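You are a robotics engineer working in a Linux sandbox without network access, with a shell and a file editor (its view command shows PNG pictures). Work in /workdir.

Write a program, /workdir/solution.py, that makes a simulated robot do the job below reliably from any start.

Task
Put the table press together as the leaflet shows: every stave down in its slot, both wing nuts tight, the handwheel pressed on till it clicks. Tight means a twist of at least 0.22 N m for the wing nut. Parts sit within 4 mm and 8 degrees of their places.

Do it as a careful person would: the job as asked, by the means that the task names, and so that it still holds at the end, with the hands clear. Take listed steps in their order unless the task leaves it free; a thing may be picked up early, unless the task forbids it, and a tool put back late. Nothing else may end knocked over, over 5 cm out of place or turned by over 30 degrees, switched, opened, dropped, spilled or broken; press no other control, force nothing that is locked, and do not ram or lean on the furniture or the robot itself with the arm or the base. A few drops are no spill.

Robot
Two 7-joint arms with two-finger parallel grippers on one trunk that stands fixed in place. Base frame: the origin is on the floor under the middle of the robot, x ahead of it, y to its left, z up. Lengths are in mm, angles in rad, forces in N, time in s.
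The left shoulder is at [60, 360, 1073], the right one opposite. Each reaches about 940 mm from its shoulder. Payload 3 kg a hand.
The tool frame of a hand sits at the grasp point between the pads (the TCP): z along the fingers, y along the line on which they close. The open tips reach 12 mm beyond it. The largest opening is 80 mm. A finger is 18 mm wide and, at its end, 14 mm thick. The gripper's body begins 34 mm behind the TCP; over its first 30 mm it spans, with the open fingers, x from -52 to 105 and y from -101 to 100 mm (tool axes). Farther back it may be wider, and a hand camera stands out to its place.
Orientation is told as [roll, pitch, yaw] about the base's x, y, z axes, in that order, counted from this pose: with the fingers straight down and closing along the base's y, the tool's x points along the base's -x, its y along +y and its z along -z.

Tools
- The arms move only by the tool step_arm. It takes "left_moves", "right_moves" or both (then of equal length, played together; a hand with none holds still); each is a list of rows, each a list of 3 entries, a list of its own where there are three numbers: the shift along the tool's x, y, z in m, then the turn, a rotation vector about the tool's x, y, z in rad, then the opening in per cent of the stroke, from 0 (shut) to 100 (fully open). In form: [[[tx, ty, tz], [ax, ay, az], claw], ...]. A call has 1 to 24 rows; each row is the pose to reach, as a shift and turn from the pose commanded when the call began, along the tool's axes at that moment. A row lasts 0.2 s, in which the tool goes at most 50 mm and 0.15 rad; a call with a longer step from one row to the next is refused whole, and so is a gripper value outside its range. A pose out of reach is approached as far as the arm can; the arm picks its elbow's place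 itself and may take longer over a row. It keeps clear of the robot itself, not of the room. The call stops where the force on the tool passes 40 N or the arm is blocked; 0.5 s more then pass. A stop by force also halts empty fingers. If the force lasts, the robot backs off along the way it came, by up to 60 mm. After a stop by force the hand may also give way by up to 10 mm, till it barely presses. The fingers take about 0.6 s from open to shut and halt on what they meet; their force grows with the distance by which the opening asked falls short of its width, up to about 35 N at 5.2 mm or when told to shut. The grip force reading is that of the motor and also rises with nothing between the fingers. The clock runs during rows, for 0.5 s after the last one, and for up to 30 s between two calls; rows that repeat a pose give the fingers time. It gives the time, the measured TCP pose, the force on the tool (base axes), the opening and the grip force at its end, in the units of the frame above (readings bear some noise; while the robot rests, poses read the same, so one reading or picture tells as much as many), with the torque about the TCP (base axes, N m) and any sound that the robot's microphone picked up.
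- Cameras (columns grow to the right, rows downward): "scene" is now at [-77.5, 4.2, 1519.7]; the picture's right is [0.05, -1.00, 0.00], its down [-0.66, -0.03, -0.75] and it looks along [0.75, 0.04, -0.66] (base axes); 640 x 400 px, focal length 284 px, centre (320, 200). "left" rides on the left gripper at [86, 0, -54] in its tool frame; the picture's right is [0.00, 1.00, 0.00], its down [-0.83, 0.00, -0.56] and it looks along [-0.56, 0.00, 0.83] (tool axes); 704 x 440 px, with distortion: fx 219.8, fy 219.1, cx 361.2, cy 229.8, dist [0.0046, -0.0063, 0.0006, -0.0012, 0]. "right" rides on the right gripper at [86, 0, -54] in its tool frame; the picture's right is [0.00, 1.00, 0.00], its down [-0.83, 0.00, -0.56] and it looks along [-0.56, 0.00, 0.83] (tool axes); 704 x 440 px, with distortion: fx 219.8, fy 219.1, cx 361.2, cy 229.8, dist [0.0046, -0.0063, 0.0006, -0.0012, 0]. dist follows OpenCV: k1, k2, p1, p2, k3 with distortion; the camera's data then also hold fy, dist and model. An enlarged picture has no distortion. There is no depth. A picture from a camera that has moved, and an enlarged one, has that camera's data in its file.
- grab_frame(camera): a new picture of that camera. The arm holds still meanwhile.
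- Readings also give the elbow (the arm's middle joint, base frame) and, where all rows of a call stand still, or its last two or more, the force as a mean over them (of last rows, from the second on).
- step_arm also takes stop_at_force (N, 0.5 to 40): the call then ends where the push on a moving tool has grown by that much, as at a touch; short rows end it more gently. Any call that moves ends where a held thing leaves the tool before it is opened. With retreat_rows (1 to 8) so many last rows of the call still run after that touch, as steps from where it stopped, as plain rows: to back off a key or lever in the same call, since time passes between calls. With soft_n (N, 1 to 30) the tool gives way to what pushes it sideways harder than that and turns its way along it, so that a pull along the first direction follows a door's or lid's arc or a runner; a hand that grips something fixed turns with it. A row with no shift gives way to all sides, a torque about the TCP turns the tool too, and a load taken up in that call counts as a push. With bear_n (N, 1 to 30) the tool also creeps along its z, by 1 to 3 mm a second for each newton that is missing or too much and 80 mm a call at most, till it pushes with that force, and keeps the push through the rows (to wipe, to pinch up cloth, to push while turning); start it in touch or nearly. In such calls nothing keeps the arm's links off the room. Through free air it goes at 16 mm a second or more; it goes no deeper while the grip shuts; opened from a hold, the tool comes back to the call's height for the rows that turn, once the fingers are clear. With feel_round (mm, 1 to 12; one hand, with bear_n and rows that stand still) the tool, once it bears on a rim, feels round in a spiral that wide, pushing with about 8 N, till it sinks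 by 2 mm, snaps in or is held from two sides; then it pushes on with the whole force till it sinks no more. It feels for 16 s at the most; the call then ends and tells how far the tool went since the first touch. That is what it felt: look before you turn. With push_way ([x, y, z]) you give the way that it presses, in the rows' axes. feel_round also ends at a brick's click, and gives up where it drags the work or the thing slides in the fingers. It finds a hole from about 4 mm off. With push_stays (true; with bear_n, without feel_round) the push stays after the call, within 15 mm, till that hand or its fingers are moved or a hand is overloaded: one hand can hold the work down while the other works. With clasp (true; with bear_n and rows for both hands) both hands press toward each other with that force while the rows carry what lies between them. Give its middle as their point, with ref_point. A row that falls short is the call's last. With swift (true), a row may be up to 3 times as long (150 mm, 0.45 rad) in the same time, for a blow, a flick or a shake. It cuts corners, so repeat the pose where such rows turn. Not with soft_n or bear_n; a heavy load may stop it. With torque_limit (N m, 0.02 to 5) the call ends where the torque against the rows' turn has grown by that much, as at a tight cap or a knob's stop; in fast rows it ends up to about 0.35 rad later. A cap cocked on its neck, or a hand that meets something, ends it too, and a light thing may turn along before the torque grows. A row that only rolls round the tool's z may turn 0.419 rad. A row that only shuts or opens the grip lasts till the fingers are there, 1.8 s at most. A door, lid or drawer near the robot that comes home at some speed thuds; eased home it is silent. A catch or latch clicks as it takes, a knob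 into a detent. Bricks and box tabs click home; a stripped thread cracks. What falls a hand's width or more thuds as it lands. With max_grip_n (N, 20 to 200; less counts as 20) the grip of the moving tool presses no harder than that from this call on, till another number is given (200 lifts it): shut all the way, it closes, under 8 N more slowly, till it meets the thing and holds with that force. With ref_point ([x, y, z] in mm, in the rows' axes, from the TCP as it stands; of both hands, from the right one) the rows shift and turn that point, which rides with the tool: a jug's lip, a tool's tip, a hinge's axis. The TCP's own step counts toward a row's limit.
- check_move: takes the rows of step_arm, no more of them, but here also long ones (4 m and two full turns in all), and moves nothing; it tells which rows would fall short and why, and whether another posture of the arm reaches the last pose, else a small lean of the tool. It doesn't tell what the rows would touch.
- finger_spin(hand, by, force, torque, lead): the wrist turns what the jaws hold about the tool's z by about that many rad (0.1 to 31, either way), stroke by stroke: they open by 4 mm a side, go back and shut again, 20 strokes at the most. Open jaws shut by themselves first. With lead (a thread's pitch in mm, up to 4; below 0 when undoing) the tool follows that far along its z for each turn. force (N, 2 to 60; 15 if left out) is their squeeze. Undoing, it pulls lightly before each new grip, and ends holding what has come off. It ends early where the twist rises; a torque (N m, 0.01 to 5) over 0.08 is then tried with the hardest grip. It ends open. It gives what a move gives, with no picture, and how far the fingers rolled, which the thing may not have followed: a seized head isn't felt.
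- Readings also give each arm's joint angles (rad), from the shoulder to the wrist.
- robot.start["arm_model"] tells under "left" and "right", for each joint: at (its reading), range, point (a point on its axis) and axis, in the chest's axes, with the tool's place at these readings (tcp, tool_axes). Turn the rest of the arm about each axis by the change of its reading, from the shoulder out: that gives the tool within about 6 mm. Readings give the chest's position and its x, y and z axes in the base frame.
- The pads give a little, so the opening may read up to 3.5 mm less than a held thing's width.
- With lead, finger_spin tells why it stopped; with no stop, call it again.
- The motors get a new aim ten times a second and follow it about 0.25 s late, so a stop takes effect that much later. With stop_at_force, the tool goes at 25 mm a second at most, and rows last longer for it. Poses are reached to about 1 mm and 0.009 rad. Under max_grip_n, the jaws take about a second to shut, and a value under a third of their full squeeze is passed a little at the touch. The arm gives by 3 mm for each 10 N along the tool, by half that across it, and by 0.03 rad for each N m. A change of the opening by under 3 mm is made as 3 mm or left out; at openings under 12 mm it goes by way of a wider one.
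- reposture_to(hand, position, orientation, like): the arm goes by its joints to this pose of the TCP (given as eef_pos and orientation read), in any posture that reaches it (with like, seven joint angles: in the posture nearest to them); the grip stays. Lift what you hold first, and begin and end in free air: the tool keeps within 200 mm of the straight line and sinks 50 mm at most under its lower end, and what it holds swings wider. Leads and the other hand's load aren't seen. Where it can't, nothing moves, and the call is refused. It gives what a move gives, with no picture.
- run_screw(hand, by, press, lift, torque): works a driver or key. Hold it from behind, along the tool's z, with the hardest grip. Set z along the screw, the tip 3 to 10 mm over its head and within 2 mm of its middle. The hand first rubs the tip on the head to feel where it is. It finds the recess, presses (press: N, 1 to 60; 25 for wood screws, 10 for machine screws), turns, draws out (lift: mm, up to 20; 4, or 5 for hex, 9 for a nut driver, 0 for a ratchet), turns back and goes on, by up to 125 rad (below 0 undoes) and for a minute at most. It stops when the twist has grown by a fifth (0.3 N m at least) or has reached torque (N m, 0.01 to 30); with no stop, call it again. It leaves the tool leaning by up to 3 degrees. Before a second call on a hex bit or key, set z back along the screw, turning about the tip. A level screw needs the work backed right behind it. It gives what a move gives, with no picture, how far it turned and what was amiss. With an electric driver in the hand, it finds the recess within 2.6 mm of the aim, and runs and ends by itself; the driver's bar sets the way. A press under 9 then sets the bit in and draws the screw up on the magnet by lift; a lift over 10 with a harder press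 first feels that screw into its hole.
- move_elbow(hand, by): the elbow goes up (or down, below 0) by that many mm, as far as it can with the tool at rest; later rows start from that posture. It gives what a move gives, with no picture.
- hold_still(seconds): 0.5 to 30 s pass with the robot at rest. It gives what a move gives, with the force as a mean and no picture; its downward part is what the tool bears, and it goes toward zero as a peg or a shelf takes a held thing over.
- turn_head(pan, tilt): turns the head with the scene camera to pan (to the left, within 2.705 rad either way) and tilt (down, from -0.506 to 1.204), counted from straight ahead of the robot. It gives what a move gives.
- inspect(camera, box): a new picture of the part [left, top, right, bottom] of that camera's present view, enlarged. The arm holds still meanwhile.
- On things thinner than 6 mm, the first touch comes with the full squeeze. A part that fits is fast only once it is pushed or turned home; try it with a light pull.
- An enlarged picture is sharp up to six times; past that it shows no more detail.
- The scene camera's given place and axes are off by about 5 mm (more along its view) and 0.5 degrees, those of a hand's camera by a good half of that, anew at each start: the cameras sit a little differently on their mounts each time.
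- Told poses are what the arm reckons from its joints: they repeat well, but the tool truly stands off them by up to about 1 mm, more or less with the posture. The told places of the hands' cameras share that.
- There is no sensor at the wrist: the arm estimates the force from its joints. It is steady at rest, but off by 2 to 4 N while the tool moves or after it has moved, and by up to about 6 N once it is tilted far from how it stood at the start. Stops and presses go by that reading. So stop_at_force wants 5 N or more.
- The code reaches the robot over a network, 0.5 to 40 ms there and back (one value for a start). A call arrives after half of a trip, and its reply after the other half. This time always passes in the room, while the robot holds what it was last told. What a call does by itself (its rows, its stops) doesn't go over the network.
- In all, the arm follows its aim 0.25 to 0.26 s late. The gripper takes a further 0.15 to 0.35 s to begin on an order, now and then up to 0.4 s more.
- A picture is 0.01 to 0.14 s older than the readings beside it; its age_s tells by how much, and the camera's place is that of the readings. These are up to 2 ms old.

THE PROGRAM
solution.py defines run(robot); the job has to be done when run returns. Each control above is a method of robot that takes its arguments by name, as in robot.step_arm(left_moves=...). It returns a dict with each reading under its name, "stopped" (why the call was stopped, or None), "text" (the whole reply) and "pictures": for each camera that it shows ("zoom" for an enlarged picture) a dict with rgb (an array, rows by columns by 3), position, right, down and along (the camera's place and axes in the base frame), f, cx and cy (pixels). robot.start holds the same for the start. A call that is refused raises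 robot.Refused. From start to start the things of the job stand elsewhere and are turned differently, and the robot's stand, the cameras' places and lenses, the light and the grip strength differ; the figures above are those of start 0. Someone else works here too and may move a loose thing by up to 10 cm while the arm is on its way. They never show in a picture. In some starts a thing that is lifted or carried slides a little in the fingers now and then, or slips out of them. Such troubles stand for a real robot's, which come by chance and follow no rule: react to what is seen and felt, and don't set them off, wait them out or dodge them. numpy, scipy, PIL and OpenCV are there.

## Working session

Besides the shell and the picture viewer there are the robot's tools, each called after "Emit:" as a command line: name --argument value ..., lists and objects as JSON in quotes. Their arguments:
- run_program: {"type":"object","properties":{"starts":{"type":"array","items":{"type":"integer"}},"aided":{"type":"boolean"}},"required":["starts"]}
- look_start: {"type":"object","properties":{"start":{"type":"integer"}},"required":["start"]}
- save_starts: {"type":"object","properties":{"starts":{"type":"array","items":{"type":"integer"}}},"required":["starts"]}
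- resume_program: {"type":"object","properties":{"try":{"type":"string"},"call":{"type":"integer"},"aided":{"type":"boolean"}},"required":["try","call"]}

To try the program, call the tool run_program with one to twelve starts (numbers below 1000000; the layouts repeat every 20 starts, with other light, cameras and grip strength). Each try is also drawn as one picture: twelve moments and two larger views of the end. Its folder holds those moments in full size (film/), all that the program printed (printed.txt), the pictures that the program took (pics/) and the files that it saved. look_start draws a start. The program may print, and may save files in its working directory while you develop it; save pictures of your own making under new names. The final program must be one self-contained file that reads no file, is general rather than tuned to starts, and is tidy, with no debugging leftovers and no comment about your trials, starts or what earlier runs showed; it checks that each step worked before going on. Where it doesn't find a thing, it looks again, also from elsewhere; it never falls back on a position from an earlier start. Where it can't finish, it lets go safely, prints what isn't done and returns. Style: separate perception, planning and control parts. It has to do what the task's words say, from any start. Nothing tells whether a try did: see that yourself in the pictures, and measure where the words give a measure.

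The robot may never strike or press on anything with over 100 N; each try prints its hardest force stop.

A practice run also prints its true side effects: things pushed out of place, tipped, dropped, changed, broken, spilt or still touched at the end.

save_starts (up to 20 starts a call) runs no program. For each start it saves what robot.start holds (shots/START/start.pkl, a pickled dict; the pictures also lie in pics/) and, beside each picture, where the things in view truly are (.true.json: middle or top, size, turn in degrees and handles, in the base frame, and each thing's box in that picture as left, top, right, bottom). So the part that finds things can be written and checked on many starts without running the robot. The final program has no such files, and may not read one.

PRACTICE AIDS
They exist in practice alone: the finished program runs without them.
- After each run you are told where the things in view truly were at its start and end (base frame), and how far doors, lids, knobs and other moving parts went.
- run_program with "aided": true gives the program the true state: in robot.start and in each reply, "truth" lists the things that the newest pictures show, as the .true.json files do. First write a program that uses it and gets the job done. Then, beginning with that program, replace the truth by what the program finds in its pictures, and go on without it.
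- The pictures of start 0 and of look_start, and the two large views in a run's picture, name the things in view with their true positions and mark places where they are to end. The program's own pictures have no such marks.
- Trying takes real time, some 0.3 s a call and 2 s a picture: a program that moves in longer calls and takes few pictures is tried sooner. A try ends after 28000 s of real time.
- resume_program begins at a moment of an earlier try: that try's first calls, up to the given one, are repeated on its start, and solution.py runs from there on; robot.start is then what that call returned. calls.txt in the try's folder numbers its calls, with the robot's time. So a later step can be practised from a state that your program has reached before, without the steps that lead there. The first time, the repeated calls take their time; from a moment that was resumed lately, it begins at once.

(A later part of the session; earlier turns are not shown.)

```bash
cd /workdir && cat src/c_planning.py
```

```text
# =============================================================================
# Planning: what an arm can reach, and what it would hit
# =============================================================================

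SHOULDERS = {"left": np.array([60.0, 360.0, 1073.0]), "right": np.array([60.0, -360.0, 1073.0])}
ARM_LENGTH, HAND_LENGTH, WRIST_OFFSET = 719.3, 207.0, 88.0
ROLL_MIDDLE = {"left": -45 * DEG, "right": 45 * DEG}
ROLL_RANGE = 164 * DEG
TRAVEL_HEIGHT = TABLE + 125
EASY = 46.0


def wrist_of(side, tool):
    """The middle of the wrist, and the direction from the hand's axis to it."""
    axis = tool[:3, 2]
    flange = tool[:3, 3] - HAND_LENGTH * axis
    home = (SHOULDERS[side] - flange) * (1, 1, 0)
    inward = unit(home - (home @ axis) * axis)
    return flange + WRIST_OFFSET * inward, inward


def roll_of(side, tool):
    """The angle of the arm's last joint, counted from the middle of its range."""
    inward = wrist_of(side, tool)[1]
    return wrap(math.atan2(inward @ tool[:3, 1], inward @ tool[:3, 0]) - ROLL_MIDDLE[side])


def reach_left(side, tool):
    """How many mm the arm could still stretch at this pose; below 0 if it can't take the pose."""
    stretch = np.linalg.norm(wrist_of(side, tool)[0] - SHOULDERS[side])
    return min(ARM_LENGTH - stretch, stretch - 300, (ROLL_RANGE - abs(roll_of(side, tool))) / DEG - 8)


def between(side, start, end, shares):
    """Poses on the way between two, turning the way round that the last joint allows."""
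    def parts(tool):
        swing = Rotation.align_vectors([tool[:3, 2]], [-UP])[0]
        yaw = yaw_of(swing.inv().as_matrix() @ tool[:3, :3] @ FINGERS_DOWN)
        out = tool[:3, 3] - HAND_LENGTH * tool[:3, 2] - SHOULDERS[side]
        likely = math.atan2(out[1], out[0]) + ROLL_MIDDLE[side] + roll_of(side, tool)
        return np.r_[tool[:3, 3], swing.as_rotvec(), likely + wrap(yaw - likely)]

    first, last = parts(start), parts(end)
    mixed = first + np.outer(shares, last - first)
    turns = Rotation.from_rotvec(mixed[:, 3:6]) * Rotation.from_rotvec(np.outer(mixed[:, 6], UP))
    return [pose(p, r @ FINGERS_DOWN) for p, r in zip(mixed[:, :3], turns.as_matrix())]


def sampled(side, corners, shift, angle):
    """Poses along a way through these corners, at most a shift and an angle apart."""
    poses = []
    for start, end in zip(corners, corners[1:]):
        probe = between(side, start, end, np.linspace(0, 1, 5))
        turned = 4 * max(angle_between(a, b) for a, b in zip(probe, probe[1:]))
        count = math.ceil(max(gap_between(start, end) / shift, turned / angle, 1e-6))
        poses += between(side, start, end, np.arange(1, count + 1) / count)
    return poses


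@dataclass
class Load:
    """A part in a hand: its pose in the tool's frame, the fingers' width on it, and the opening that frees it."""
    thing: Thing
    grip: np.ndarray
    width: float
    opening: float


def lowest_point(tool, opening, load):
    bodies = [(tool, hand_shape(round(opening)))] + ([(tool @ load.grip, load.thing.shape)] if load else [])
    return min(carry(at, shape.balls[:, :3])[:, 2].min() for at, shape in bodies)


class Room:
    """The things that a hand has to keep clear of."""

    def __init__(self, things):
        self.balls = np.vstack([thing.balls() for thing in things])

    def gap_to(self, shape, at):
        """The least distance from a part at this pose to a thing (40 at most)."""
        local = carry(inverse(at), self.balls[:, :3])
        near = np.linalg.norm(local, axis=1) < 170
        return min(40.0, (shape.distance(local[near]) - self.balls[near, 3]).min()) if near.any() else 40.0

    def clearance(self, side, tool, opening, load=None):
        """The least distance from the hand, its wrist and its load to a thing or the table (40 at most)."""
        points, radii = self.balls[:, :3], self.balls[:, 3]
        local = carry(inverse(tool), points)
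        near = (np.abs(local - (25, 0, -120)) < (125, 150, 175)).all(1)
        gaps = [40.0, lowest_point(tool, opening, load) - TABLE + 3]
        if near.any():
            gaps.append((hand_shape(round(opening)).distance(local[near]) - radii[near]).min())
        wrist, inward = wrist_of(side, tool)
        high = points[:, 2] > wrist[2] - 130
        if high.any():
            across = 70 * np.cross(tool[:3, 2], inward)
            home = unit(SHOULDERS[side] - wrist)
            centres = wrist + np.array([-across, 0 * across, across, 70 * home, 140 * home])
            gaps.append((cdist(centres, points[high]) - radii[high]).min() - 54)
        if load:
            gaps.append(self.gap_to(load.thing.shape, tool @ load.grip))
        return min(gaps)

    def routes(self, side, start, end, opening, load=None):
        """Free ways from one pose to another, as lists of corners; the short ones come first."""
        wanted = [min(22.0, self.clearance(side, p, opening, load) - 1.5) for p in (start, end)]
        least_reach = min(4.0, reach_left(side, start) - 1, reach_left(side, end) - 1)

        def free(corners):
            poses = sampled(side, [start, *corners], 18, 0.1)
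            if any(reach_left(side, p) < least_reach for p in poses):
                return False
            for p in poses[len(poses) // 2:] + poses[:len(poses) // 2]:
                away = [max(gap_between(p, q) + 100 * angle_between(p, q) - 50, 0) for q in (start, end)]
                if self.clearance(side, p, opening, load) < min(22.0, *(w + 0.1 * a for w, a in zip(wanted, away))):
                    return False
            return True

        def homeward(tool, by):
            return shifted(tool, by * unit((SHOULDERS[side] - tool[:3, 3]) * (1, 0.5, 0)))

        lacks = [max(TRAVEL_HEIGHT - lowest_point(p, opening, load), 0) for p in (start, end)]
        if (max(lacks) < 5 or np.linalg.norm((end - start)[:2, 3]) < 70) and free([end]):
            yield [end]
        top = max(start[2, 3] + lacks[0], end[2, 3] + lacks[1])
        for rise, back in sorted(product((0, 40, 85, 140), (0, 50, 120, 200)), key=sum):
            first, last = (raised(p, top + rise - p[2, 3]) for p in (start, end))
            middle = homeward(between(side, first, last, [0.5])[0], back)
            ways = [[first, middle, last, end]]
            if back:
                ways += [[homeward(first, back), homeward(last, back), end],
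                         [first, homeward(first, back), homeward(last, back), last, end],
                         [first, shifted(first, (-back, 0, 0)), shifted(last, (-back, 0, 0)), last, end]]
            yield from filter(free, ways)

    def cost(self, side, poses, opening, care=1):
        """The cost of passing through these poses: it grows as reach or clearance get scarce."""
        reach = min(reach_left(side, p) for p in poses)
        if reach < 1 + 5 * care:
            return math.inf
        gap = 40.0
        for p in poses:
            gap = min(gap, self.clearance(side, p, opening))
            if gap < 2 * care:
                return math.inf
        return 30 / max(gap - 1, 0.5) + 40 / reach


def column(tool, height):
    return [raised(tool, h) for h in (0, height, 12, *np.arange(30, height - 10, 25))]


def spun(at, count):
    """The poses in which a part with this many like sides looks the same."""
    return [at @ upright(yaw=k * 2 * math.pi / count) for k in range(count)]


def look_pose(target, distance, yaw, elevation):
    """The tool's pose in which its camera looks at the target, downward by the elevation."""
    tool = tool_pose((0, 0, 0), yaw, math.asin(CAMERA_IN_TOOL[2, 2]) - elevation)
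    camera = tool @ CAMERA_IN_TOOL
    return shifted(tool, target - distance * camera[:3, 2] - camera[:3, 3])


def vantage(room, side, target, distance, yaw, elevation):
    """The pose nearest to such a look that the arm reaches with room to spare."""
    for lower, back in sorted(product(range(7), range(5)), key=sum):
        tool = look_pose(target, distance, yaw * (1 - back / 5), elevation - lower * 5 * DEG)
        if reach_left(side, tool) > 12 and room.clearance(side, tool, 80) > 25:
            break
    return tool


def backed_off(room, side, tool, opening):
    """A pose a little behind this one, from which the hand's camera sees what lies below it."""
    least = min(room.clearance(side, tool, opening) - 1, 15)
    for back in (65, 45, 25):
        poses = [tool @ upright(z=-back * share) for share in (1, 0.66, 0.33)]
        if all(room.clearance(side, p, opening) >= least and reach_left(side, p) > 5 for p in poses):
            return poses[0]
    return tool


@dataclass
class Grip:
    """A way to hold a part: the tool's pose in the part's frame, and the opening to approach with."""
    tool: np.ndarray
    opening: float
    width: float
    cost: float = 0.0


def tilts(most, step=5):
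    return np.arange(-most, most + 1, step) * DEG


def over_tip(tip_height, tilt):
    """The TCP's height at which the lowest corner of the fingertips has this height."""
    return tip_height + 12 * math.cos(tilt) + 9 * abs(math.sin(tilt))


def axial_grips(tip_height, sink, most, opening, width):
    """Grips across a round part; when tilted, the fingertips' lower corner sinks by up to so much."""
    return [Grip(tool_pose((-back * math.sin(t), 0, over_tip(tip_height - sink * abs(math.sin(t)), t)), 0, t),
                 opening, width, abs(t) / DEG / 5 + back / 2)
            for t in tilts(most) for back in (0, 7) if abs(t) > 32 * DEG or not back]


GRIPS = {
    STAVE: [Grip(tool_pose((-back * math.sin(t), 0, height), 0, t), 19, 9, abs(t) / DEG / 8 + back / 8 + cost)
            for t in tilts(60) for back in (0, 4) if abs(t) > 30 * DEG or not back
            for height, cost in ((85, 0), (94, 3))],
    PLATE: axial_grips(12.5, 0, 55, 32, 18),
    HOOP: [Grip(tool_pose((0, 72.5, over_tip(19.5, t)), flip, t), 17, 6.5, abs(t) / DEG / 3)
           for t in tilts(35) for flip in (0, math.pi)],
    HEAD: [Grip(tool_pose((0, 0, 88), yaw * DEG, t), 34, 14, abs(t) / DEG / 6)
           for t in tilts(50) for yaw in range(0, 180, 15)],
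    WASHER: axial_grips(-3, 5, 40, 38, 26) + [replace(g, cost=2 * g.cost + 8) for g in axial_grips(0.4, 0, 15, 38, 26)],
    NUT: axial_grips(2.5, 4, 35, 30, 18),
    WHEEL: axial_grips(13, 0, 45, 38, 26),
}
DRAGGING_GRIPS = {
    HEAD: [Grip(pose((0, y, 34), turn("y", roll)) @ tool_pose((0, 0, 0), 90 * DEG, t) @ upright(z=-2),
                46, 32 if roll else 28, abs(t) / DEG / 6 + 6 * abs(roll))
           for y in (-105, -80, 80, 105) for roll in (0, 30 * DEG, -30 * DEG) for t in tilts(50, 10)],
}


@dataclass
class Goal:
    """The pose in which a part is let go.

    It comes straight down to that from the height drop, may meet an edge from the height
    entry on, and is in once it is no higher than slack.  A leaning stave has a slot's mouth.
    """
    at: np.ndarray
    drop: float = 40.0
    entry: float = 0.0
    slack: float = 3.0
    cost: float = 0.0
    mouth: np.ndarray = None
    lean: float = 0.0

    def moved(self, change):
        return replace(self, at=change @ self.at, mouth=change @ self.mouth if self.lean else None)


def stave_goals(seat, depth):
    """Upright and home; or, for more reach, leaning with only its foot in the slot."""
    mouth = raised(seat, depth)
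    goals = [Goal(at, 120, depth, 4) for at in spun(seat, 2)]
    for lean in np.outer((-1, 1), np.arange(9, 28, 3) * DEG).ravel():
        leaning = mouth @ pose((0, 0, -3), turn("x", -lean))
        goals += [Goal(at, 100, 5, 2.3, 4 + abs(lean) / DEG / 3, mouth, lean) for at in spun(leaning, 2)]
    return goals


def goals_for(shape, seat):
    """The ways to put a part into its seat in the press."""
    if shape is STAVE:
        return stave_goals(seat, RING_TOP - SLOT_FLOOR)
    above, drop, entry, slack = {
        PLATE: (0, 60, RING_TOP - PLATE_FLOOR, 3.5), HOOP: (0, 60, HOOP_LEDGE, 3.5),
        HEAD: (0, 60, STUD_TOP - POST_SHOULDER, 3), WASHER: (5, 40, 10, 5),
        NUT: (7, 30, 4, 2.2), WHEEL: (0, 45, WHEEL_SOCKET, WHEEL_SOCKET - 4)}[shape]
    return [Goal(at, drop, entry, slack) for at in spun(raised(seat, above), 2 if shape is HEAD else ROUND)]


def nudge_pose(room, side, tool, goal, care=1):
    """The pose and opening in which loosened fingers have stood a leaning stave upright in its slot."""
    local = inverse(goal.mouth) @ tool
    way, best = math.copysign(1, goal.lean), (None, 0, math.inf)
    for more in np.arange(0, 31, 3) * DEG:
        slant = abs(goal.lean) + more
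        opening = 9 * math.cos(slant) + 24 * math.sin(slant) + 4.5
        rotation = turn("x", -way * more) @ local[:3, :3]
        tips = np.array([[x, math.copysign(opening / 2, way * rotation[1, 1]), 12] for x in (-9, 9)]) @ rotation.T
        tip = tips[tips[:, 2].argmin()]
        result = goal.mouth @ pose((local[0, 3], way * 4.5 - tip[1], 71 - tip[2]), rotation)
        cost = room.cost(side, column(result, 40) + between(side, tool, result, [0.5]), opening, care)
        if cost + more / DEG / 4 < best[2]:
            best = result, opening, cost + more / DEG / 4
        if best[2] < 6 + more / DEG / 4:
            break
    return best


def cheapest(options, cost_of, floor_of, ceiling=math.inf):
    """The option of least cost, and that cost; floor_of gives a quick lower bound."""
    best = None, math.inf
    for option in sorted(options, key=floor_of):
        if floor_of(option) >= min(best[1], ceiling):
            break
        cost = cost_of(option)
        if cost < best[1]:
            best = option, cost
    return best


def best_goal(room, side, grip, goals, ceiling=math.inf):
    """The goal that an arm reaches best with a part in this grip, and its cost."""
    def cost_of(goal):
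        tool = goal.at @ grip.tool
        cost = goal.cost + room.cost(side, column(tool, goal.drop), grip.opening)
        return cost + nudge_pose(room, side, tool, goal)[2] if goal.lean and cost < math.inf else cost

    return cheapest(goals, cost_of, lambda goal: goal.cost + 1.5, ceiling)


@dataclass
class Transfer:
    """How one arm takes a part, from one of its like poses, to a goal: through the air or along the table."""
    side: str
    thing: Thing
    start: np.ndarray
    grip: Grip
    goal: Goal
    goals: list
    cost: float
    dragged: bool = False


def others(things, *these):
    return [thing for thing in things if thing not in these]


def lift_of(thing):
    return 115.0 if thing.shape is STAVE else 45.0


def like_poses(thing, at):
    return spun(at, ROUND if thing.shape is WHEEL else thing.shape.symmetry)


def plan_transfer(things, sources, goals, ceiling=math.inf):
    """The best part, arm and grip for one of the goals; sources are like parts with their poses, by preference."""
    rooms = {thing: Room(others(things, thing)) for thing, _ in sources}
    starts = [(thing, start, 3.0 * rank) for rank, (thing, at) in enumerate(sources) for start in like_poses(thing, at)
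              if thing.holder or min(rooms[thing].gap_to(thing.shape, raised(at, h)) for h in (12, 24, 36, 48)) > 1.5]
    part, best = sources[0][0], None
    room = rooms[part] if len(sources) == 1 else Room(things)
    for grip, side in product(sorted(GRIPS[part.shape], key=lambda g: g.cost), SHOULDERS):
        if grip.cost + 2 >= ceiling:
            break
        reached = [start for start in starts if reach_left(side, start[1] @ grip.tool) >= 6]
        goal, placing = best_goal(room, side, grip, goals if reached else [], ceiling - grip.cost)
        if grip.cost + placing >= ceiling:
            continue

        def cost_of(start):
            tool = start[1] @ grip.tool
            rolling = abs(roll_of(side, tool) - roll_of(side, goal.at @ grip.tool))
            return start[2] + rolling / 2 + rooms[start[0]].cost(side, column(tool, lift_of(part)), grip.opening)

        start, taking = cheapest(reached, cost_of, lambda start: start[2] + 1.5, ceiling - grip.cost - placing)
        if grip.cost + placing + taking < ceiling:
            ceiling = grip.cost + placing + taking
            best = Transfer(side, *start[:2], grip, goal, goals, ceiling - start[2])
    return best


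def rack_places(things):
    """The rack's empty slots, each as a list of goals."""
    rack = next(other for other in things if other.shape is RACK)
    seats = [rack.at @ place for place in RACK_PLACES]
    return [stave_goals(seat, RACK_TOP - RACK_FLOOR) for seat in seats
            if all(gap_between(seat, other.at) > 20 for other in things if other.holder is rack)]


def table_places(things, thing):
    """Free places on the table to set a part down for a while, the handiest first, each as a list of goals."""
    base, room = things[0], Room(others(things, thing))
    radius = np.linalg.norm(thing.shape.balls[:, :2], axis=1).max()
    spots = [level(base.at @ upright(x, y)) for x in np.arange(TABLE_FRONT + max(radius + 15, 60), 40, 20)
             for y in np.arange(-TABLE_SIDE / 2, TABLE_SIDE / 2, 20)]
    spots = [at for at in spots if min(room.gap_to(thing.shape, raised(at, h)) for h in (0, 25)) > 18]
    spots.sort(key=lambda at: np.linalg.norm(at[:2, 3] - base.place[:2] + (170, 0))
               - 4 * room.gap_to(thing.shape, at))
    chosen = []
    for at in spots:
        if all(gap_between(at, other) > 60 for other in chosen):
            chosen.append(at)
    return [[Goal(like) for like in like_poses(thing, at @ upright(yaw=yaw))]
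            for at in chosen[:10] for yaw in ((0, 0.6, -0.6, math.pi / 2) if thing.shape.symmetry == 2 else (0,))]


def plan_relay(things, thing, goals, ceiling):
    """The first of two transfers that bring a part to a goal by way of a free place."""
    for place in rack_places(things) if thing.shape is STAVE else table_places(things, thing):
        first = plan_transfer(things, [(thing, thing.at)], place, EASY)
        if first and plan_transfer(things, [(thing, place[0].at)], goals, ceiling):
            return first
    return None


def plan_drag(things, thing, goals):
    """A straight pull along the table to where a part can be picked up and carried to a goal."""
    room = Room(others(things, thing))
    least = min(4.0, room.gap_to(thing.shape, thing.at) - 1)
    grips = GRIPS[thing.shape] + DRAGGING_GRIPS.get(thing.shape, [])
    holds = [(side, grip, start) for side, grip, start in product(SHOULDERS, grips, like_poses(thing, thing.at))
             if reach_left(side, start @ grip.tool) >= 6]
    holds = [(side, grip, start) for side, grip, start in holds
             if room.cost(side, column(start @ grip.tool, 45), grip.opening) < math.inf]
    for length, heading in product((40, 80, 120, 160) if holds else (), (180, 210, 150, 240, 120, 270, 90)):
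        shifts = np.outer(np.linspace(0, length, length // 20 + 1), turn("z", heading * DEG)[:, 0])
        end = shifted(thing.at, shifts[-1])
        if (Thing(thing.shape, end).balls()[:, 0].min() < things[0].place[0] + TABLE_FRONT + 15
                or min(room.gap_to(thing.shape, shifted(thing.at, s)) for s in shifts) < least
                or not plan_transfer(things, [(thing, end)], goals, EASY)):
            continue

        def cost_of(hold):
            side, grip, start = hold
            poses = [shifted(start @ grip.tool, s) for s in shifts]
            return grip.cost + room.cost(side, poses + column(poses[-1], 45), grip.opening)

        hold, cost = cheapest(holds, cost_of, lambda hold: hold[1].cost + 1.5)
        if hold:
            side, grip, start = hold
            return Transfer(side, thing, start, grip, Goal(shifted(start, shifts[-1])), [], cost, dragged=True)
    return None


def plan_next(things, parts, goals):
    """The next transfer on the way to bringing one of these like parts to one of the goals."""
    best = plan_transfer(things, [(part, part.at) for part in parts], goals)
    if best and best.cost < EASY:
        return best
    for part in parts[:2]:
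        first = plan_relay(things, part, goals, min(EASY, best.cost - 8) if best else math.inf)
        if first:
            return first
    if best or parts[0].holder:
        return best
    return plan_drag(things, parts[0], goals) or plan_clearing(things, parts[0], goals)


def plan_clearing(things, thing, goals):
    """A transfer that takes away a loose neighbour which keeps a part from being dragged out."""
    loose = [other for other in others(things, thing) if other.shape in GRIPS and not other.holder]
    for other in sorted(loose, key=lambda other: gap_between(other.at, thing.at))[:2]:
        drag = plan_drag(others(things, other), thing, goals)
        if drag:
            for place in table_places(things + [Thing(thing.shape, drag.goal.at)], other):
                first = plan_transfer(things, [(other, other.at)], place)
                if first:
                    return first
    return None


LEANS = [np.zeros(3)] + [angle * DEG * turn("z", heading * DEG)[:, 0]
                         for angle in range(5, 26, 5) for heading in range(0, 360, 30)]


def leaning(tip, lean, yaw):
    """The tool's pose with the middle between its fingertips at this point."""
    return pose(tip, Rotation.from_rotvec(lean).as_matrix() @ turn("z", yaw) @ FINGERS_DOWN) @ upright(z=-12)


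def beside_hub(centre, lean, yaw, bearing):
    """Shut fingers that stand next to a wing nut's hub, at this bearing from it."""
    along, across = abs(math.cos(bearing - yaw)), abs(math.sin(bearing - yaw))
    radii = np.linspace(10, 40, 151)
    gaps = np.hypot(np.maximum(radii * along - 9, 0), np.maximum(radii * across - 14, 0))
    return leaning(centre + radii[np.argmax(gaps >= 12)] * turn("z", bearing)[:, 0], lean, yaw)


def plan_posture(room, yaws, poses_of, opening):
    """The arm, lean and yaw in which the poses for them are the freest, with a way in from above."""
    def floor_of(option):
        return np.linalg.norm(option[1]) / DEG / 3 + 1

    def cost_of(option):
        poses = poses_of(*option[1:])
        return floor_of(option) - 1 + room.cost(option[0], poses + [raised(poses[0], 45)], opening)

    return cheapest(list(product(SHOULDERS, LEANS, yaws)), cost_of, floor_of)[0]
```

```bash
cd /workdir && cat src/d_control.py
```

```text
# =============================================================================
# Control: the arms, the grippers and the cameras
# =============================================================================

class Setback(Exception):
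    """A step didn't go as planned."""


PARKS = {"left": tool_pose((420, 470, 1120), 0), "right": tool_pose((420, -470, 1120), 0)}
PECKS = 1.1 * np.array([
    [(0, 0), (1, 0), (-1, 0), (0, 1), (0, -1)],
    [(0, 0), (2, 0.7), (-2, -0.7), (2, -0.7), (-2, 0.7)],
    [(0, 2), (0, -2), (3.5, 0), (-3.5, 0), (0, 0)]])
CREEP, SLOW = 0.035, 0.1
FORK_OPENING, TWIST_WANTED = 23.0, 0.5


class Arm:
    """One arm with its gripper and its camera."""

    def __init__(self, body, side):
        self.body, self.side = body, side
        self.opening = 80.0
        self.mount = np.eye(4)
        self.load = None
        self.aim = self.tool

    def reading(self, name):
        return np.array(self.body.reply[f"{self.side}_{name}"])

    @property
    def tool(self):
        rotation = Rotation.from_euler("xyz", self.reading("orientation")).as_matrix() @ FINGERS_DOWN
        return pose(self.reading("eef_pos"), rotation)

    @property
    def width(self):
        return float(self.reading("gripper_width"))

    @property
    def holding(self):
        return bool(self.load) and abs(self.width - self.load.width) < 3

    def twist_about(self, point):
        """The torque on the tool about the upright line through this point, in N m."""
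        lever = (self.tool[:3, 3] - point) / 1000
        return float((self.reading("torque") + np.cross(lever, self.reading("wrist_force")))[2])

    def look(self, points, things):
        if self.load:
            self.load.thing.at = self.tool @ self.load.grip
        picture = self.body.zoom(self.side, self.tool @ CAMERA_IN_TOOL, points)
        return View(picture, self.mount, things + [Thing(fingers_shape(round(self.width)), self.tool)])

    def rows(self, poses):
        rows, turned = [], np.zeros(3)
        for step in inverse(self.aim) @ np.array(poses):
            short = Rotation.from_matrix(step[:3, :3]).as_rotvec()
            turned = min((short, short - 2 * math.pi * unit(short)), key=lambda way: np.linalg.norm(way - turned))
            rows.append([(step[:3, 3] / 1000).tolist(), turned.tolist(), self.opening / 0.8])
        return {f"{self.side}_moves": rows}

    def play(self, poses, **options):
        """Runs through the poses, a row each; gives the reason if it was stopped."""
        while poses:
            count = next((k for k, p in enumerate(poses[:24]) if k and angle_between(self.aim, p) > 2.6), 24)
            rows, poses = poses[:count], poses[count:]
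            reply = self.body.call("step_arm", **self.rows(rows), **options)
            self.aim = self.tool if reply["stopped"] else rows[-1]
            if self.load and not self.holding:
                raise Setback(f"the {self.load.thing.shape.name} slipped out of the fingers")
            if reply["stopped"]:
                return reply["stopped"]
        return None

    def reaches(self, poses):
        poses = poses[::-math.ceil(len(poses) / 24)][::-1]
        reply = self.body.robot.check_move(**self.rows(poses))
        return f"{self.side} hand would fall short" not in reply

    def glide(self, *corners, pace=1.0, **options):
        return self.play(sampled(self.side, [self.aim, *corners], 48 * pace, 0.14 * pace), **options)

    def move(self, *corners, pace=1.0, **options):
        """A glide that is to meet nothing; the reckoned aim is then drawn toward where the tool is read to be."""
        if self.glide(*corners, pace=pace, **options):
            raise Setback(f"the {self.side} hand met something on its way")
        tool = self.tool
        far = gap_between(tool, self.aim) > 1.6 or angle_between(tool, self.aim) > 0.013
        self.aim = between(self.side, self.aim, tool, [1.0 if far else 0.2])[0]

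    def travel(self, things, end):
        """Goes to a pose by a way that is free of the things."""
        room = Room(others(things, self.load.thing) if self.load else things)
        for corners in room.routes(self.side, self.aim, end, max(self.opening, self.width), self.load):
            if self.reaches(sampled(self.side, [self.aim, *corners], 48, 0.14)):
                return self.move(*corners)
        raise Setback(f"the {self.side} hand finds no free way")

    def bring(self, point, target):
        """Shifts the tool so that a point of its frame comes as near to the target as the motors allow."""
        self.play([shifted(self.tool, target - carry(self.tool, point))] * 2)

    def set_opening(self, opening, **options):
        self.opening = float(np.clip(opening, 0, 80))
        self.play([self.aim], **options)

    def grasp(self, thing, tool, grip):
        """Comes down around a part and shuts the fingers on it."""
        self.move(raised(tool, 22), pace=0.5)
        self.move(tool, pace=SLOW, stop_at_force=12)
        self.set_opening(0)
        if abs(self.width - grip.width + 0.6) > 2.5:
            self.set_opening(grip.opening)
            raise Setback(f"the fingers missed the {thing.shape.name}")
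        self.load = Load(thing, inverse(grip.tool), self.width, grip.opening)

    def release(self, opening=None):
        load, self.load = self.load, None
        load.thing.at = self.tool @ load.grip
        self.set_opening(opening or load.opening)

    def rise(self, height):
        """Goes straight up, as far as the arm can, gently at first."""
        self.glide(raised(self.aim, min(height, 15)), pace=0.2)
        self.glide(raised(self.aim, max(height - 15, 0)), pace=0.5)

    def sink(self, depth, force=8):
        """Creeps straight down until something pushes back; tells whether it did."""
        return bool(self.glide(raised(self.tool, -depth), pace=CREEP, stop_at_force=force))

    def wiggle(self, width):
        """Rocks the tool to and fro in all directions while it presses down lightly."""
        top = self.tool
        self.play([pose(top[:3, 3] + width * math.sin(k * math.pi / 4) * turn("z", k * math.pi / 12)[:, 0] - 2 * UP,
                        turn("z", 0.01 * width * math.sin(1.1 * k)) @ top[:3, :3]) for k in range(24)])

    def height_over(self, goal):
        return (self.tool @ self.load.grip - goal.at)[2, 3]

    def insert(self, goal, pecks):
        """Lowers the load into its goal; where it meets an edge, it tries again a little to the side."""
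        level_tool = goal.at @ inverse(self.load.grip)
        for peck in pecks:
            aside = level(goal.at)[:3, :2] @ peck
            self.play([shifted(level_tool, aside + (goal.entry + 3) * UP)] * 2)
            self.bring(self.load.grip[:3, 3], goal.at[:3, 3] + aside + (goal.entry + 3) * UP)
            self.sink(self.height_over(goal) + 1.5)
            for width in (1.0, 1.6, 2.2):
                if goal.slack < self.height_over(goal) < goal.entry - 4:
                    self.wiggle(width)
                    self.sink(self.height_over(goal) + 1.5)
            if self.height_over(goal) <= goal.slack:
                return True
            self.glide(raised(self.aim, max(goal.entry - self.height_over(goal), 0) + 3), pace=SLOW)
        return False

    def press_till_click(self):
        clicks = self.body.clicks
        for force in (20, 28, 36):
            self.sink(12, force)
            if self.body.clicks > clicks:
                return True
        return False

    def crank(self, poses):
        """Shut fingers go round a wing nut and push it along until it resists."""
        self.move(poses[0], pace=SLOW, stop_at_force=10)
        self.play(poses[1:], stop_at_force=10)
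        self.move(raised(self.aim, 30), pace=0.3)

    def twist(self, poses, centre):
        """Open fingers turn both wings of a nut, step by step; tells whether the twist got high enough."""
        self.move(poses[0], pace=SLOW, stop_at_force=10)
        twists = [self.twist_about(centre)]
        for k in range(1, len(poses)):
            self.play([poses[k]] * 2)
            twists.append(self.twist_about(centre))
            spread = self.width - FORK_OPENING
            tight = spread > 4.2 or k > 5 and np.mean(twists[-2:]) - np.mean(twists[:4]) >= TWIST_WANTED
            if tight:
                break
        self.play(poses[max(k - 5, 0):k][::-1])
        self.move(raised(self.aim, 35), pace=0.3)
        return tight


class Body:
    """The robot, with its latest readings."""

    def __init__(self, robot):
        self.robot = robot
        self.reply = dict(robot.start)
        self.arms = {side: Arm(self, side) for side in SHOULDERS}
        self.lenses = dict(robot.start["pictures"])
        self.scene_mount = np.eye(4)
        self.clicks = 0

    def call(self, name, **arguments):
        reply = getattr(self.robot, name)(**arguments)
        self.reply.update(reply)
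        self.clicks += bool(re.search("heard.*(snap|click)", reply["text"]))
        return reply

    def use(self, side, things):
        """Gives that arm, with the other one out of the way."""
        for arm in self.arms.values():
            if arm.side != side and gap_between(arm.aim, PARKS[arm.side]) > 20:
                arm.travel(things, PARKS[arm.side])
        return self.arms.get(side)

    def look(self, points, things):
        picture = self.zoom("scene", camera_pose(self.lenses["scene"]), points)
        return View(picture, self.scene_mount, things)

    def zoom(self, camera, at, points):
        """An enlarged picture that shows these points, from a camera that stands at this pose."""
        lens = self.lenses[camera]
        size = np.array(lens["rgb"].shape[1::-1], float)
        seen = carry(inverse(at), points)
        pixels = seen[:, :2] / np.maximum(seen[:, 2:], 20) * lens["f"] + (lens["cx"], lens["cy"])
        low, high = np.clip(pixels.min(0), 0, size), np.clip(pixels.max(0), 0, size)
        half = size / 2 * np.clip(((high - low) / size).max(), 1 / 6, 0.9)
        middle = np.clip((low + high) / 2, half, size - half)
        box = np.round(np.r_[middle - half, middle + half]).astype(int).tolist()
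        return self.call("inspect", camera=camera, box=box)["pictures"]["zoom"]
```

```bash
cd /workdir && cat src/e_job.py; cat dev/log.py
```

```text
# =============================================================================
# The job: the leaflet's steps, each one checked before the next
# =============================================================================

STRIPS = [((560, 1020), (y - 190, y + 190)) for y in (-380, 0, 380)]
SEEN, SEEN_AFAR = 0.55, 0.42
ATTEMPTS = 6

STAVE_TOP = SLOT_FLOOR + 2 * STAVE_HALF[2]
BEAM_TOP = POST_SHOULDER + BEAM_HIGH - BEAM_LOW
SIDES = (("left", POST_Y), ("right", -POST_Y))
STEPS = [
    ("the strainer plate", PLATE, upright(z=PLATE_FLOOR)),
    *((f"the stave at {bearing} degrees", STAVE, slot_place(bearing))
      for bearing in (0, 30, -30, 60, -60, -90, 90, 120, -120, 150, -150, 180)),
    ("the hoop", HOOP, upright(z=STAVE_TOP - HOOP_LEDGE)),
    ("the press head", HEAD, upright(z=POST_SHOULDER - BEAM_LOW)),
    *((f"the {side} washer", WASHER, upright(0, y, BEAM_TOP)) for side, y in SIDES),
    *((f"the {side} wing nut", NUT, upright(0, y, BEAM_TOP + WASHER_HEIGHT)) for side, y in SIDES),
    ("the handwheel", WHEEL, upright(z=POST_SHOULDER - BEAM_LOW + SPINDLE_TOP - WHEEL_SOCKET)),
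]


class Scout:
    """Points the cameras, and keeps the bench up to date with what they show."""

    def __init__(self, body, bench):
        self.body, self.bench = body, bench

    def use(self, side):
        return self.body.use(side, self.bench.things)

    def scene_looks(self):
        self.use(None)
        return [(self.body.look(np.array([[x0, (y0 + y1) / 2, TABLE], [x1, (y0 + y1) / 2, TABLE + 140]]),
                                self.bench.things), ((x0, x1), (y0, y1))) for (x0, x1), (y0, y1) in STRIPS]

    def face(self, side, target, distance, yaw=0, elevation=60):
        """Brings a hand's camera to look at a point from this distance; the angles are in degrees."""
        arm, things = self.use(side), self.bench.things
        arm.opening = 80.0
        arm.travel(things, vantage(Room(things), side, target, distance, yaw * DEG, elevation * DEG))
        return arm

    def hand_look(self, area, distance):
        middle = np.r_[np.mean(area, 1), TABLE]
        arm = self.face("left" if middle[1] > 0 else "right", middle, distance)
        return arm.look(np.array(list(product(*area, [TABLE]))), self.bench.things), area

    def locate(self, thing, looks=None):
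        """Searches the whole table for a thing: with the scene camera, then with the hands'."""
        found = find(thing, looks or self.scene_looks(), RESTS[thing.shape.name])
        if found.support < SEEN_AFAR and self.bench.things:
            found = find(thing, [self.hand_look(area, 430) for area in STRIPS], RESTS[thing.shape.name])
        if found.support < SEEN_AFAR:
            raise Setback(f"the {thing.shape.name} isn't to be seen")
        return found.at

    def survey(self):
        """Finds everything on the table, and calibrates the cameras."""
        bench = self.bench
        bench.things.clear()
        for arm in self.body.arms.values():
            arm.move(PARKS[arm.side])
        looks = self.scene_looks()
        for shape in (BASE, RACK, BOARD, HOOP, WHEEL, PLATE, HEAD):
            bench.add(shape, self.locate(Thing(shape.joined(STOCK.get(shape, [])), np.eye(4)), looks))
        behind = ((bench.base.place[0] + 130, bench.base.place[0] + 390), (-260, 260))
        view = self.body.look(np.array(list(product(*behind, (TABLE, TABLE + 300)))), bench.things)
        found = find(Thing(LEAFLET, np.eye(4)), [(view, behind)], RESTS[LEAFLET.name])
        if found.support > 0.3:
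            bench.add(LEAFLET, found.at)
        for side, way in (("right", -1), ("left", 1)):
            self.calibrate(side, way)
            arm = self.face(side, bench.base.place + (0, 250 * way, 0), 430)
            for thing in bench.loose():
                if (thing.place - bench.base.place)[1] * way > 0:
                    self.sight(arm, thing, 16)

    def calibrate(self, side, way):
        """Measures the base, and how this hand's camera and the scene camera sit on their mounts."""
        base, things, views = self.bench.base, self.bench.things, []
        for yaw, elevation in ((0, 55), (-70 * way, 60), (20 * way, 42)):
            arm = self.face(side, base.place + 50 * UP, 300, yaw, elevation)
            views.append(arm.look(carry(base.at, np.array(list(product((-110, 110), (-130, 130), [50])))), things))
        guess = Thing(BASE, base.at, includes=(base,))
        at, arm.mount = calibrate(views, guess, arm.look(Thing(PADS, arm.tool).surroundings(10), []))
        if min(match(view, replace(guess, at=at), (1, 1, 1, 0.005, 0.005, 0.005)).support for view in views) < SEEN:
            raise Setback("the base can't be measured")
        change = level(at) @ inverse(level(base.at))
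        for thing in things:
            thing.at = change @ thing.at
        base.at = at
        told = camera_pose(self.body.lenses["scene"])
        self.body.scene_mount = inverse(told) @ change @ told @ self.body.scene_mount

    def sight(self, arm, thing, span):
        """Measures a thing that is within a span of where it is expected; tells if it is."""
        whole = self.bench.whole(thing)
        spin = 0.005 if thing.shape.symmetry == ROUND else 0.55 if thing.shape is WHEEL else 0.1
        view = arm.look(whole.surroundings(span + 8), self.bench.things)
        found = match(view, whole, (span, span, 1, 0.005, 0.005, spin), pose(thing.place))
        if found.support >= SEEN:
            self.bench.put(thing, found.at)
        return found.support >= SEEN

    def take_stock(self):
        """Looks the table over, and finds the things again that aren't where they were."""
        looks = self.scene_looks()
        for thing in self.bench.loose():
            whole = self.bench.whole(thing)
            views = [view for view, area in looks if area[1][0] <= thing.place[1] < area[1][1]]
            if thing.astray or not views or match(views[0], whole, (5, 5, 2, 0.01, 0.01, 0.05)).support < SEEN_AFAR:
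                self.bench.put(thing, self.locate(whole, looks))
                thing.astray = False

    def measure_load(self, arm, margin):
        """Sees how the part sits in the fingers; gives the view."""
        load = arm.load
        load.thing.at = arm.tool @ load.grip
        view = arm.look(load.thing.surroundings(margin), self.bench.things)
        found = match_held(view, load.thing, arm.tool)
        if found.support < 0.45:
            raise Setback(f"the {load.thing.shape.name} isn't seen in the fingers")
        load.grip, load.thing.at = inverse(arm.tool) @ found.at, found.at
        return view

    def check_seat(self, arm, thing, seat):
        """Measures a part that was put into a seat; tells how far above that it is."""
        things = self.bench.things
        thing.at = seat if thing.shape in (STAVE, HEAD) else pose(seat[:3, 3], level(thing.at)[:3, :3])
        arm.travel(things, backed_off(Room(things), arm.side, arm.aim, arm.opening))
        spin = {NUT: 1.6, WHEEL: 0.55}.get(thing.shape, 0.03)
        view = arm.look(thing.surroundings(20), things)
        found = match(view, thing, (3, 3, 3, 0.04, 0.04, spin))
        if found.support < 0.85:
            proud = match(view, Thing(thing.shape, raised(thing.at, 10), includes=(thing,)), (3, 3, 12, 0.1, 0.1, spin))
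            found = proud if proud.support > found.support + 0.1 else found
        if found.support < SEEN:
            thing.holder, thing.astray = None, True
            raise Setback(f"the {thing.shape.name} isn't seen in its place")
        thing.at = found.at
        return (found.at - seat)[2, 3]


class Job:
    """Puts the parts in, one after the other."""

    def __init__(self, robot):
        self.body, self.bench = Body(robot), Bench()
        self.scout = Scout(self.body, self.bench)
        self.things = self.bench.things
        self.done = {}

    def approach(self, transfer):
        """Goes to a part and looks at it; tells whether it is where the plan took it to be."""
        arm, thing = self.scout.use(transfer.side), transfer.thing
        above = raised(transfer.start @ transfer.grip.tool, 40)
        arm.opening = transfer.grip.opening
        arm.travel(self.things, backed_off(Room(others(self.things, thing)), arm.side, above, arm.opening))
        before = thing.at
        sought = thing.holder if thing.holder and thing.holder.shape in STOCK else thing
        if not self.scout.sight(arm, sought, 8):
            sought.astray = True
            self.scout.take_stock()
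            return False
        transfer.start = thing.at @ inverse(before) @ transfer.start
        if thing.shape in (PLATE, HOOP, WHEEL):
            transfer.start = pose(thing.place, turn("z", yaw_of(before) - yaw_of(thing.at)) @ transfer.start[:3, :3])
        return gap_between(before, thing.at) < 3.5 and (thing.shape is WHEEL or angle_between(before, thing.at) < 0.05)

    def take(self, transfer):
        """Grasps a part, and lifts it or drags it to its goal; gives the arm."""
        arm, thing = self.body.arms[transfer.side], transfer.thing
        tool = transfer.start @ transfer.grip.tool
        arm.move(raised(tool, 40), pace=0.6)
        arm.grasp(thing, tool, transfer.grip)
        thing.holder = None
        if transfer.dragged:
            arm.move(shifted(tool, (transfer.goal.at - transfer.start)[:3, 3] * (1, 1, 0)), pace=0.2)
            arm.release()
            arm.rise(45)
        else:
            arm.move(raised(tool, 20), pace=0.15)
            arm.move(raised(tool, lift_of(thing)), pace=0.6)
        return arm

    def hover(self, arm, goals, goal):
        """Carries the load to above a goal, or above a better one if it has slid in the fingers; gives that goal."""
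        load = arm.load
        for _ in range(ATTEMPTS):
            if not goal:
                grip = Grip(inverse(load.grip), load.opening, load.width)
                goal = best_goal(Room(others(self.things, load.thing)), arm.side, grip, goals)[0]
            if not goal:
                break
            before = load.grip
            arm.travel(self.things, raised(goal.at, goal.drop) @ inverse(load.grip))
            self.scout.measure_load(arm, 22)
            if gap_between(before, load.grip) < 4.5 and angle_between(before, load.grip) < 0.06:
                arm.move(raised(goal.at, goal.drop) @ inverse(load.grip),
                         raised(goal.at, goal.entry + 9) @ inverse(load.grip), pace=0.4)
                return goal
            goal = None
        raise Setback(f"the {load.thing.shape.name} sits badly in the fingers")

    def set_down(self, arm, goals, goal=None):
        """Stands the load on the table."""
        thing, goal = arm.load.thing, self.hover(arm, goals, goal)
        arm.sink(30)
        arm.release()
        thing.at = level(thing.at, goal.at[2, 3])
        arm.rise(40)

    def put_in(self, arm, holder, goals, goal):
        """Puts the load into one of the goals in the base or the rack, and lets go of it."""
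        thing = arm.load.thing
        for pecks in PECKS:
            goal = self.hover(arm, goals, goal)
            seen = match(self.scout.measure_load(arm, 45), holder, (1.5, 1.5, 1, 0.004, 0.004, 0.006))
            aimed = goal.moved(seen.at @ inverse(holder.at)) if seen.support > 0.65 and seen.count > 60 else goal
            if arm.insert(aimed, pecks):
                break
            arm.rise(goal.drop - goal.entry - 3)
        else:
            raise Setback(f"the {thing.shape.name} doesn't go in")
        if thing.shape is WHEEL and not arm.press_till_click():
            raise Setback("the handwheel doesn't click")
        if goal.lean:
            upright_pose, opening, _ = nudge_pose(Room(others(self.things, thing)), arm.side, arm.tool, aimed, 0)
            if upright_pose is None:
                raise Setback("there is no room to stand the stave up")
        arm.release(opening if goal.lean else None)
        thing.holder = holder
        if goal.lean:
            arm.move(upright_pose, pace=0.08)
        arm.rise(40)

    def fit(self, shape, seat):
        """Brings a loose part of this shape into its seat in the press; gives the part and the arm."""
        base, goals = self.bench.base, goals_for(shape, seat)
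        for _ in range(2 * ATTEMPTS):
            parts = sorted(others(self.bench.all(shape), *self.done.values()), key=lambda p: gap_between(p.at, base.at))
            transfer = plan_next(self.things, [p for p in parts if p.holder in (None, base)] or parts, goals)
            if not transfer:
                raise Setback(f"no arm can bring the {shape.name} to its place")
            if not self.approach(transfer):
                continue
            arm, thing = self.take(transfer), transfer.thing
            if transfer.goals is goals:
                self.put_in(arm, base, goals, transfer.goal)
                return thing, arm
            if transfer.goal.entry:
                self.put_in(arm, self.bench.one(RACK), transfer.goals, transfer.goal)
                thing.at = transfer.goals[0].at
            elif not transfer.dragged:
                self.set_down(arm, transfer.goals, transfer.goal)
        raise Setback(f"the {shape.name} keeps getting away")

    def run_down(self, nut, seat, room):
        """Cranks a wing nut down its stud; gives the arm."""
        centre, height = seat[:3, 3], max((nut.at - seat)[2, 3], 0)
        posture = plan_posture(room, np.arange(-120, 121, 30) * DEG, lambda lean, yaw: [
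            beside_hub(centre + 9 * UP, lean, yaw, bearing) for bearing in np.arange(0, 360, 45) * DEG], 0)
        if not posture:
            raise Setback("no hand can go round the wing nut")
        side, lean, yaw = posture
        arm, turns = self.scout.use(side), np.arange(0, height / THREAD_LEAD + 2, 1 / 24)
        poses = [beside_hub(centre + UP * (9 + max(height - k * THREAD_LEAD, 0)), lean, yaw,
                            yaw_of(nut.at) + math.pi / 2 - 2 * math.pi * k) for k in turns]
        arm.opening = 0.0
        arm.travel(self.things, raised(poses[0], 35))
        arm.crank(poses)
        return arm

    def twist_home(self, nut, seat, room):
        """One stroke on a wing nut that is down; gives the arm, and whether the nut got tight."""
        def stroke(lean, yaw, step=15):
            return [leaning(seat[:3, 3] + 6 * UP, lean, yaw - k * DEG) for k in range(0, 91, step)]

        posture = plan_posture(room, yaw_of(nut.at) - 15 * DEG + np.array([0, math.pi]), stroke, FORK_OPENING + 5)
        if not posture:
            raise Setback("no hand can twist the wing nut")
        arm, poses = self.scout.use(posture[0]), stroke(*posture[1:], 5)
        arm.opening = FORK_OPENING
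        arm.travel(self.things, raised(poses[0], 40))
        return arm, arm.twist(poses, seat[:3, 3])

    def tighten(self, nut, seat):
        room = Room(others(self.things, nut, *self.bench.all(WASHER)))
        for _ in range(ATTEMPTS):
            if (nut.at - seat)[2, 3] > 1.5:
                arm, tight = self.run_down(nut, seat, room), False
            else:
                arm, tight = self.twist_home(nut, seat, room)
            if self.scout.check_seat(arm, nut, seat) < 2 and tight:
                return
        raise Setback("the wing nut doesn't get tight")

    def step(self, name, shape, place):
        seat = self.bench.base.at @ place
        part = next((p for p in self.bench.held_by(self.bench.base) if p not in self.done.values()), None)
        if not part or shape not in (NUT, WHEEL):
            part, arm = self.fit(shape, seat)
            height = self.scout.check_seat(arm, part, seat)
            if shape is not NUT and (height > 3 or lean_of(part.at) > 5 * DEG):
                raise Setback(f"{name} isn't down")
        if shape is NUT:
            self.tighten(part, seat)
        self.done[name] = part

    def free_hands(self):
        """Takes the hands up out of the work; what one of them holds is stood on the table."""
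        for arm in self.body.arms.values():
            if arm.load and not arm.holding:
                lost = arm.load.thing
                arm.release()
                lost.astray = True
            if gap_between(arm.aim, PARKS[arm.side]) > 20:
                arm.rise(45)
            if arm.load:
                self.set_down(arm, sum(table_places(self.things, arm.load.thing), []))

    def persist(self, action, *arguments):
        """Does something; after a setback, it frees the hands, looks the table over and tries again."""
        for attempt in range(ATTEMPTS):
            try:
                if attempt:
                    self.free_hands()
                if attempt and self.done is not None and action != self.scout.survey:
                    self.scout.take_stock()
                return action(*arguments)
            except (Setback, self.body.robot.Refused) as trouble:
                reason = str(trouble)
        raise Setback(reason)

    def run(self):
        try:
            self.persist(self.scout.survey)
            for step in STEPS:
                self.persist(self.step, *step)
        except Setback as trouble:
            print(f"Stopped, because {trouble}.")
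            print("Not done:", ", ".join(name for name, *_ in STEPS if name not in self.done))
        try:
            self.free_hands()
            self.scout.use(None)
        except (Setback, self.body.robot.Refused) as trouble:
            print(f"The hands aren't parked, because {trouble}.")


def run(robot):
    Job(robot).run()
# development only: logging and state snapshots around the job
import time, pickle, os, sys
np.set_printoptions(precision=1, suppress=True, linewidth=200)
LOG = {'calls': 0, 't0': time.time()}
def show(at): return f"{at[:3,3]}r{np.degrees(Rotation.from_matrix(at[:3,:3]).as_euler('xyz'))}"
def say(*a): print(f"[{LOG['calls']}]", *a, flush=True)
_call, _reaches, _match, _find, _plan_next, _step, _cal = Body.call, Arm.reaches, match, find, plan_next, Job.step, calibrate
def call(self, name, **k):
    r = _call(self, name, **k); LOG['calls'] += 1; LOG['clock'] = r.get('clock', LOG.get('clock')); LOG['truth'] = r.get('truth')
    extra = [l for l in r['text'].split('\n') if any(w in l for w in ('sound', 'click', 'thud', 'crack', 'heard', 'micro'))]
    if extra and not LOG.get('keys'): LOG['keys'] = 1; say({k: v for k, v in r.items() if k not in ('truth', 'pictures', 'text') and 'left' not in k and 'right' not in k})
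    if name == 'step_arm' and (r['stopped'] and 'changed by as' not in r['stopped'] or extra):
        s = 'left' if 'left_moves' in k else 'right'
        say('STOP', (r['stopped'] or '')[:70], extra, 'F', np.array(r[s + '_wrist_force']), 'p', np.array(r[s + '_eef_pos']), 'w', r[s + '_gripper_width'])
    return r
def reaches(self, poses):
    robot = self.body.robot
    class Spy:
        def check_move(_, **k): LOG['check'] = robot.check_move(**k); return LOG['check']
    self.body.robot = Spy(); ok = _reaches(self, poses); self.body.robot = robot; LOG['calls'] += LOG.get('count_checks', 1)
    if not ok and LOG.get('short') != show(poses[-1]):
        LOG['short'] = show(poses[-1]); say('falls short', self.side, show(self.aim), show(poses[-1]), self.reading('joint angles').round(2).tolist(), LOG['check']['text'][:260])
    return ok
def match(view, thing, spans, frame=None, keep=3):
    m = _match(view, thing, spans, frame, keep)
    if not LOG.get('quiet'): say(f'  see {thing.shape.name} d{show(inverse(thing.at) @ m.at)} s={m.support:.2f} n={m.count}')
    return m
_held = match_held
def match_held(view, thing, tool):
    LOG['quiet'] = 1; m = _held(view, thing, tool); LOG['quiet'] = 0
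    say(f'  held {thing.shape.name} d{show(inverse(thing.at) @ m.at)} s={m.support:.2f} n={m.count}', true_of(thing.shape, m.at)); return m
def true_of(shape, at):
    c = carry(at, np.array([0, 0, (shape.balls[:, 2].max() + shape.balls[:, 2].min()) / 2]))
    T = [t for t in LOG.get('truth') or [] if t['name'] == shape.name]
    if not T: return ''
    t = min(T, key=lambda t: np.linalg.norm(t['centre'] - c))
    return f"TRUE-est {t['centre'] - c} " + str({k: v for k, v in t.items() if k not in ('name', 'centre', 'box', 'size', 'boxes')})[:90]
def find(thing, looks, rests):
    LOG['quiet'] = 1; m = _find(thing, looks, rests); LOG['quiet'] = 0
    say(f'  find {thing.shape.name} {show(m.at)} s={m.support:.2f} n={m.count}'); return m
def calibrate(*a):
    LOG['quiet'] = 1; r = _cal(*a); LOG['quiet'] = 0; say('calib', show(r[0]), show(r[1])); return r
def plan_next(things, parts, goals):
    t0 = time.time(); t = _plan_next(things, parts, goals)
    say('plan', t and f"{t.side} {t.thing.shape.name} at {t.start[:2,3]} h{t.grip.tool[2,3]:.0f} tilt {np.degrees(math.acos(-t.grip.tool[2,2])):.0f} lean {t.goal.lean/DEG:.0f} cost {t.cost:.0f}" + ('' if t.goals is goals else f' {"DRAG" if t.dragged else "RELAY"} {show(t.goal.at)}'), f'{time.time()-t0:.0f}s')
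    return t
def traced(cls, name, after):
    old = getattr(cls, name)
    def new(self, *a, **k):
        r = old(self, *a, **k); say(' ', name, after(self, r, *a)); return r
    setattr(cls, name, new)
_open = Arm.set_opening
def set_opening(self, o, **k):
    _open(self, o, **k)
    if o == 0: say('  shut w=', self.width, 'F', self.reading('wrist_force'))
Arm.set_opening = set_opening
traced(Arm, 'sink', lambda s, r, *a: f'{r} ' + (f"{(s.tool @ s.load.grip - LOG['goal'].at)[:3,3]}" if s.load and 'goal' in LOG else ''))
traced(Arm, 'wiggle', lambda s, r, *a: a)
traced(Arm, 'twist_about', lambda s, r, *a: f'{r:.2f} w={s.width}')
_insert = Arm.insert
def insert(self, goal, p): LOG['goal'] = goal; return _insert(self, goal, p)
_init = Setback.__init__
def setback(self, *a):
    _init(self, *a); say('SETBACK', *a)
    LOG['setbacks'] = LOG.get('setbacks', 0) + 1
    if LOG['setbacks'] > MAX_SETBACKS: raise SystemExit
MAX_SETBACKS = 4
SHAPES = {s.name: s for s in (BASE, STAVE, RACK, PLATE, HOOP, HEAD, BOARD, WASHER, NUT, WHEEL, LEAFLET)}
def snapshot(job):
    T = job.things; ix = lambda t: None if t is None else T.index(t)
    return dict(things=[(t.shape.name, t.at, ix(t.holder)) for t in T], done={k: ix(v) for k, v in job.done.items()}, lenses=job.body.lenses,
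                scene=job.body.scene_mount, arms={s: (a.mount, a.aim, a.opening) for s, a in job.body.arms.items()}, calls=LOG['calls'])
def restore(job, d):
    T = job.things; T += [Thing(SHAPES[n], at) for n, at, _ in d['things']]
    for t, (_, _, h) in zip(T, d['things']): t.holder = None if h is None else T[h]
    job.done = {k: T[v] for k, v in d['done'].items()}; job.body.lenses = d['lenses']; job.body.scene_mount = d['scene']; LOG['calls'] = d['calls']
    for s, a in job.body.arms.items(): a.mount, a.aim, a.opening = d['arms'][s]
def step(self, name, *a):
    if name in self.done: return
    if STOP_AT and STOP_AT in name: raise SystemExit
    k = [s[0] for s in STEPS].index(name)
    if LOG.get('k') != k: LOG['k'] = k; pickle.dump(snapshot(self), open(f'state{k}.pkl', 'wb'))
    say(f"=== {k} {name} clock={LOG.get('clock')} real={time.time()-LOG['t0']:.0f}")
    return _step(self, name, *a)
Body.call, Arm.reaches, Arm.insert, Job.step, Setback.__init__ = call, reaches, insert, step, setback
def run(robot):
    job = Job(robot)
    if RESUME: restore(job, pickle.load(open(RESUME, 'rb'))); job.scout.survey = lambda: None
    try: job.run()
    except SystemExit: pass
    say(f"end clock={LOG.get('clock')} real={time.time()-LOG['t0']:.0f}")
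    print('.' * int(os.environ.get('PAD', 1600)))
```

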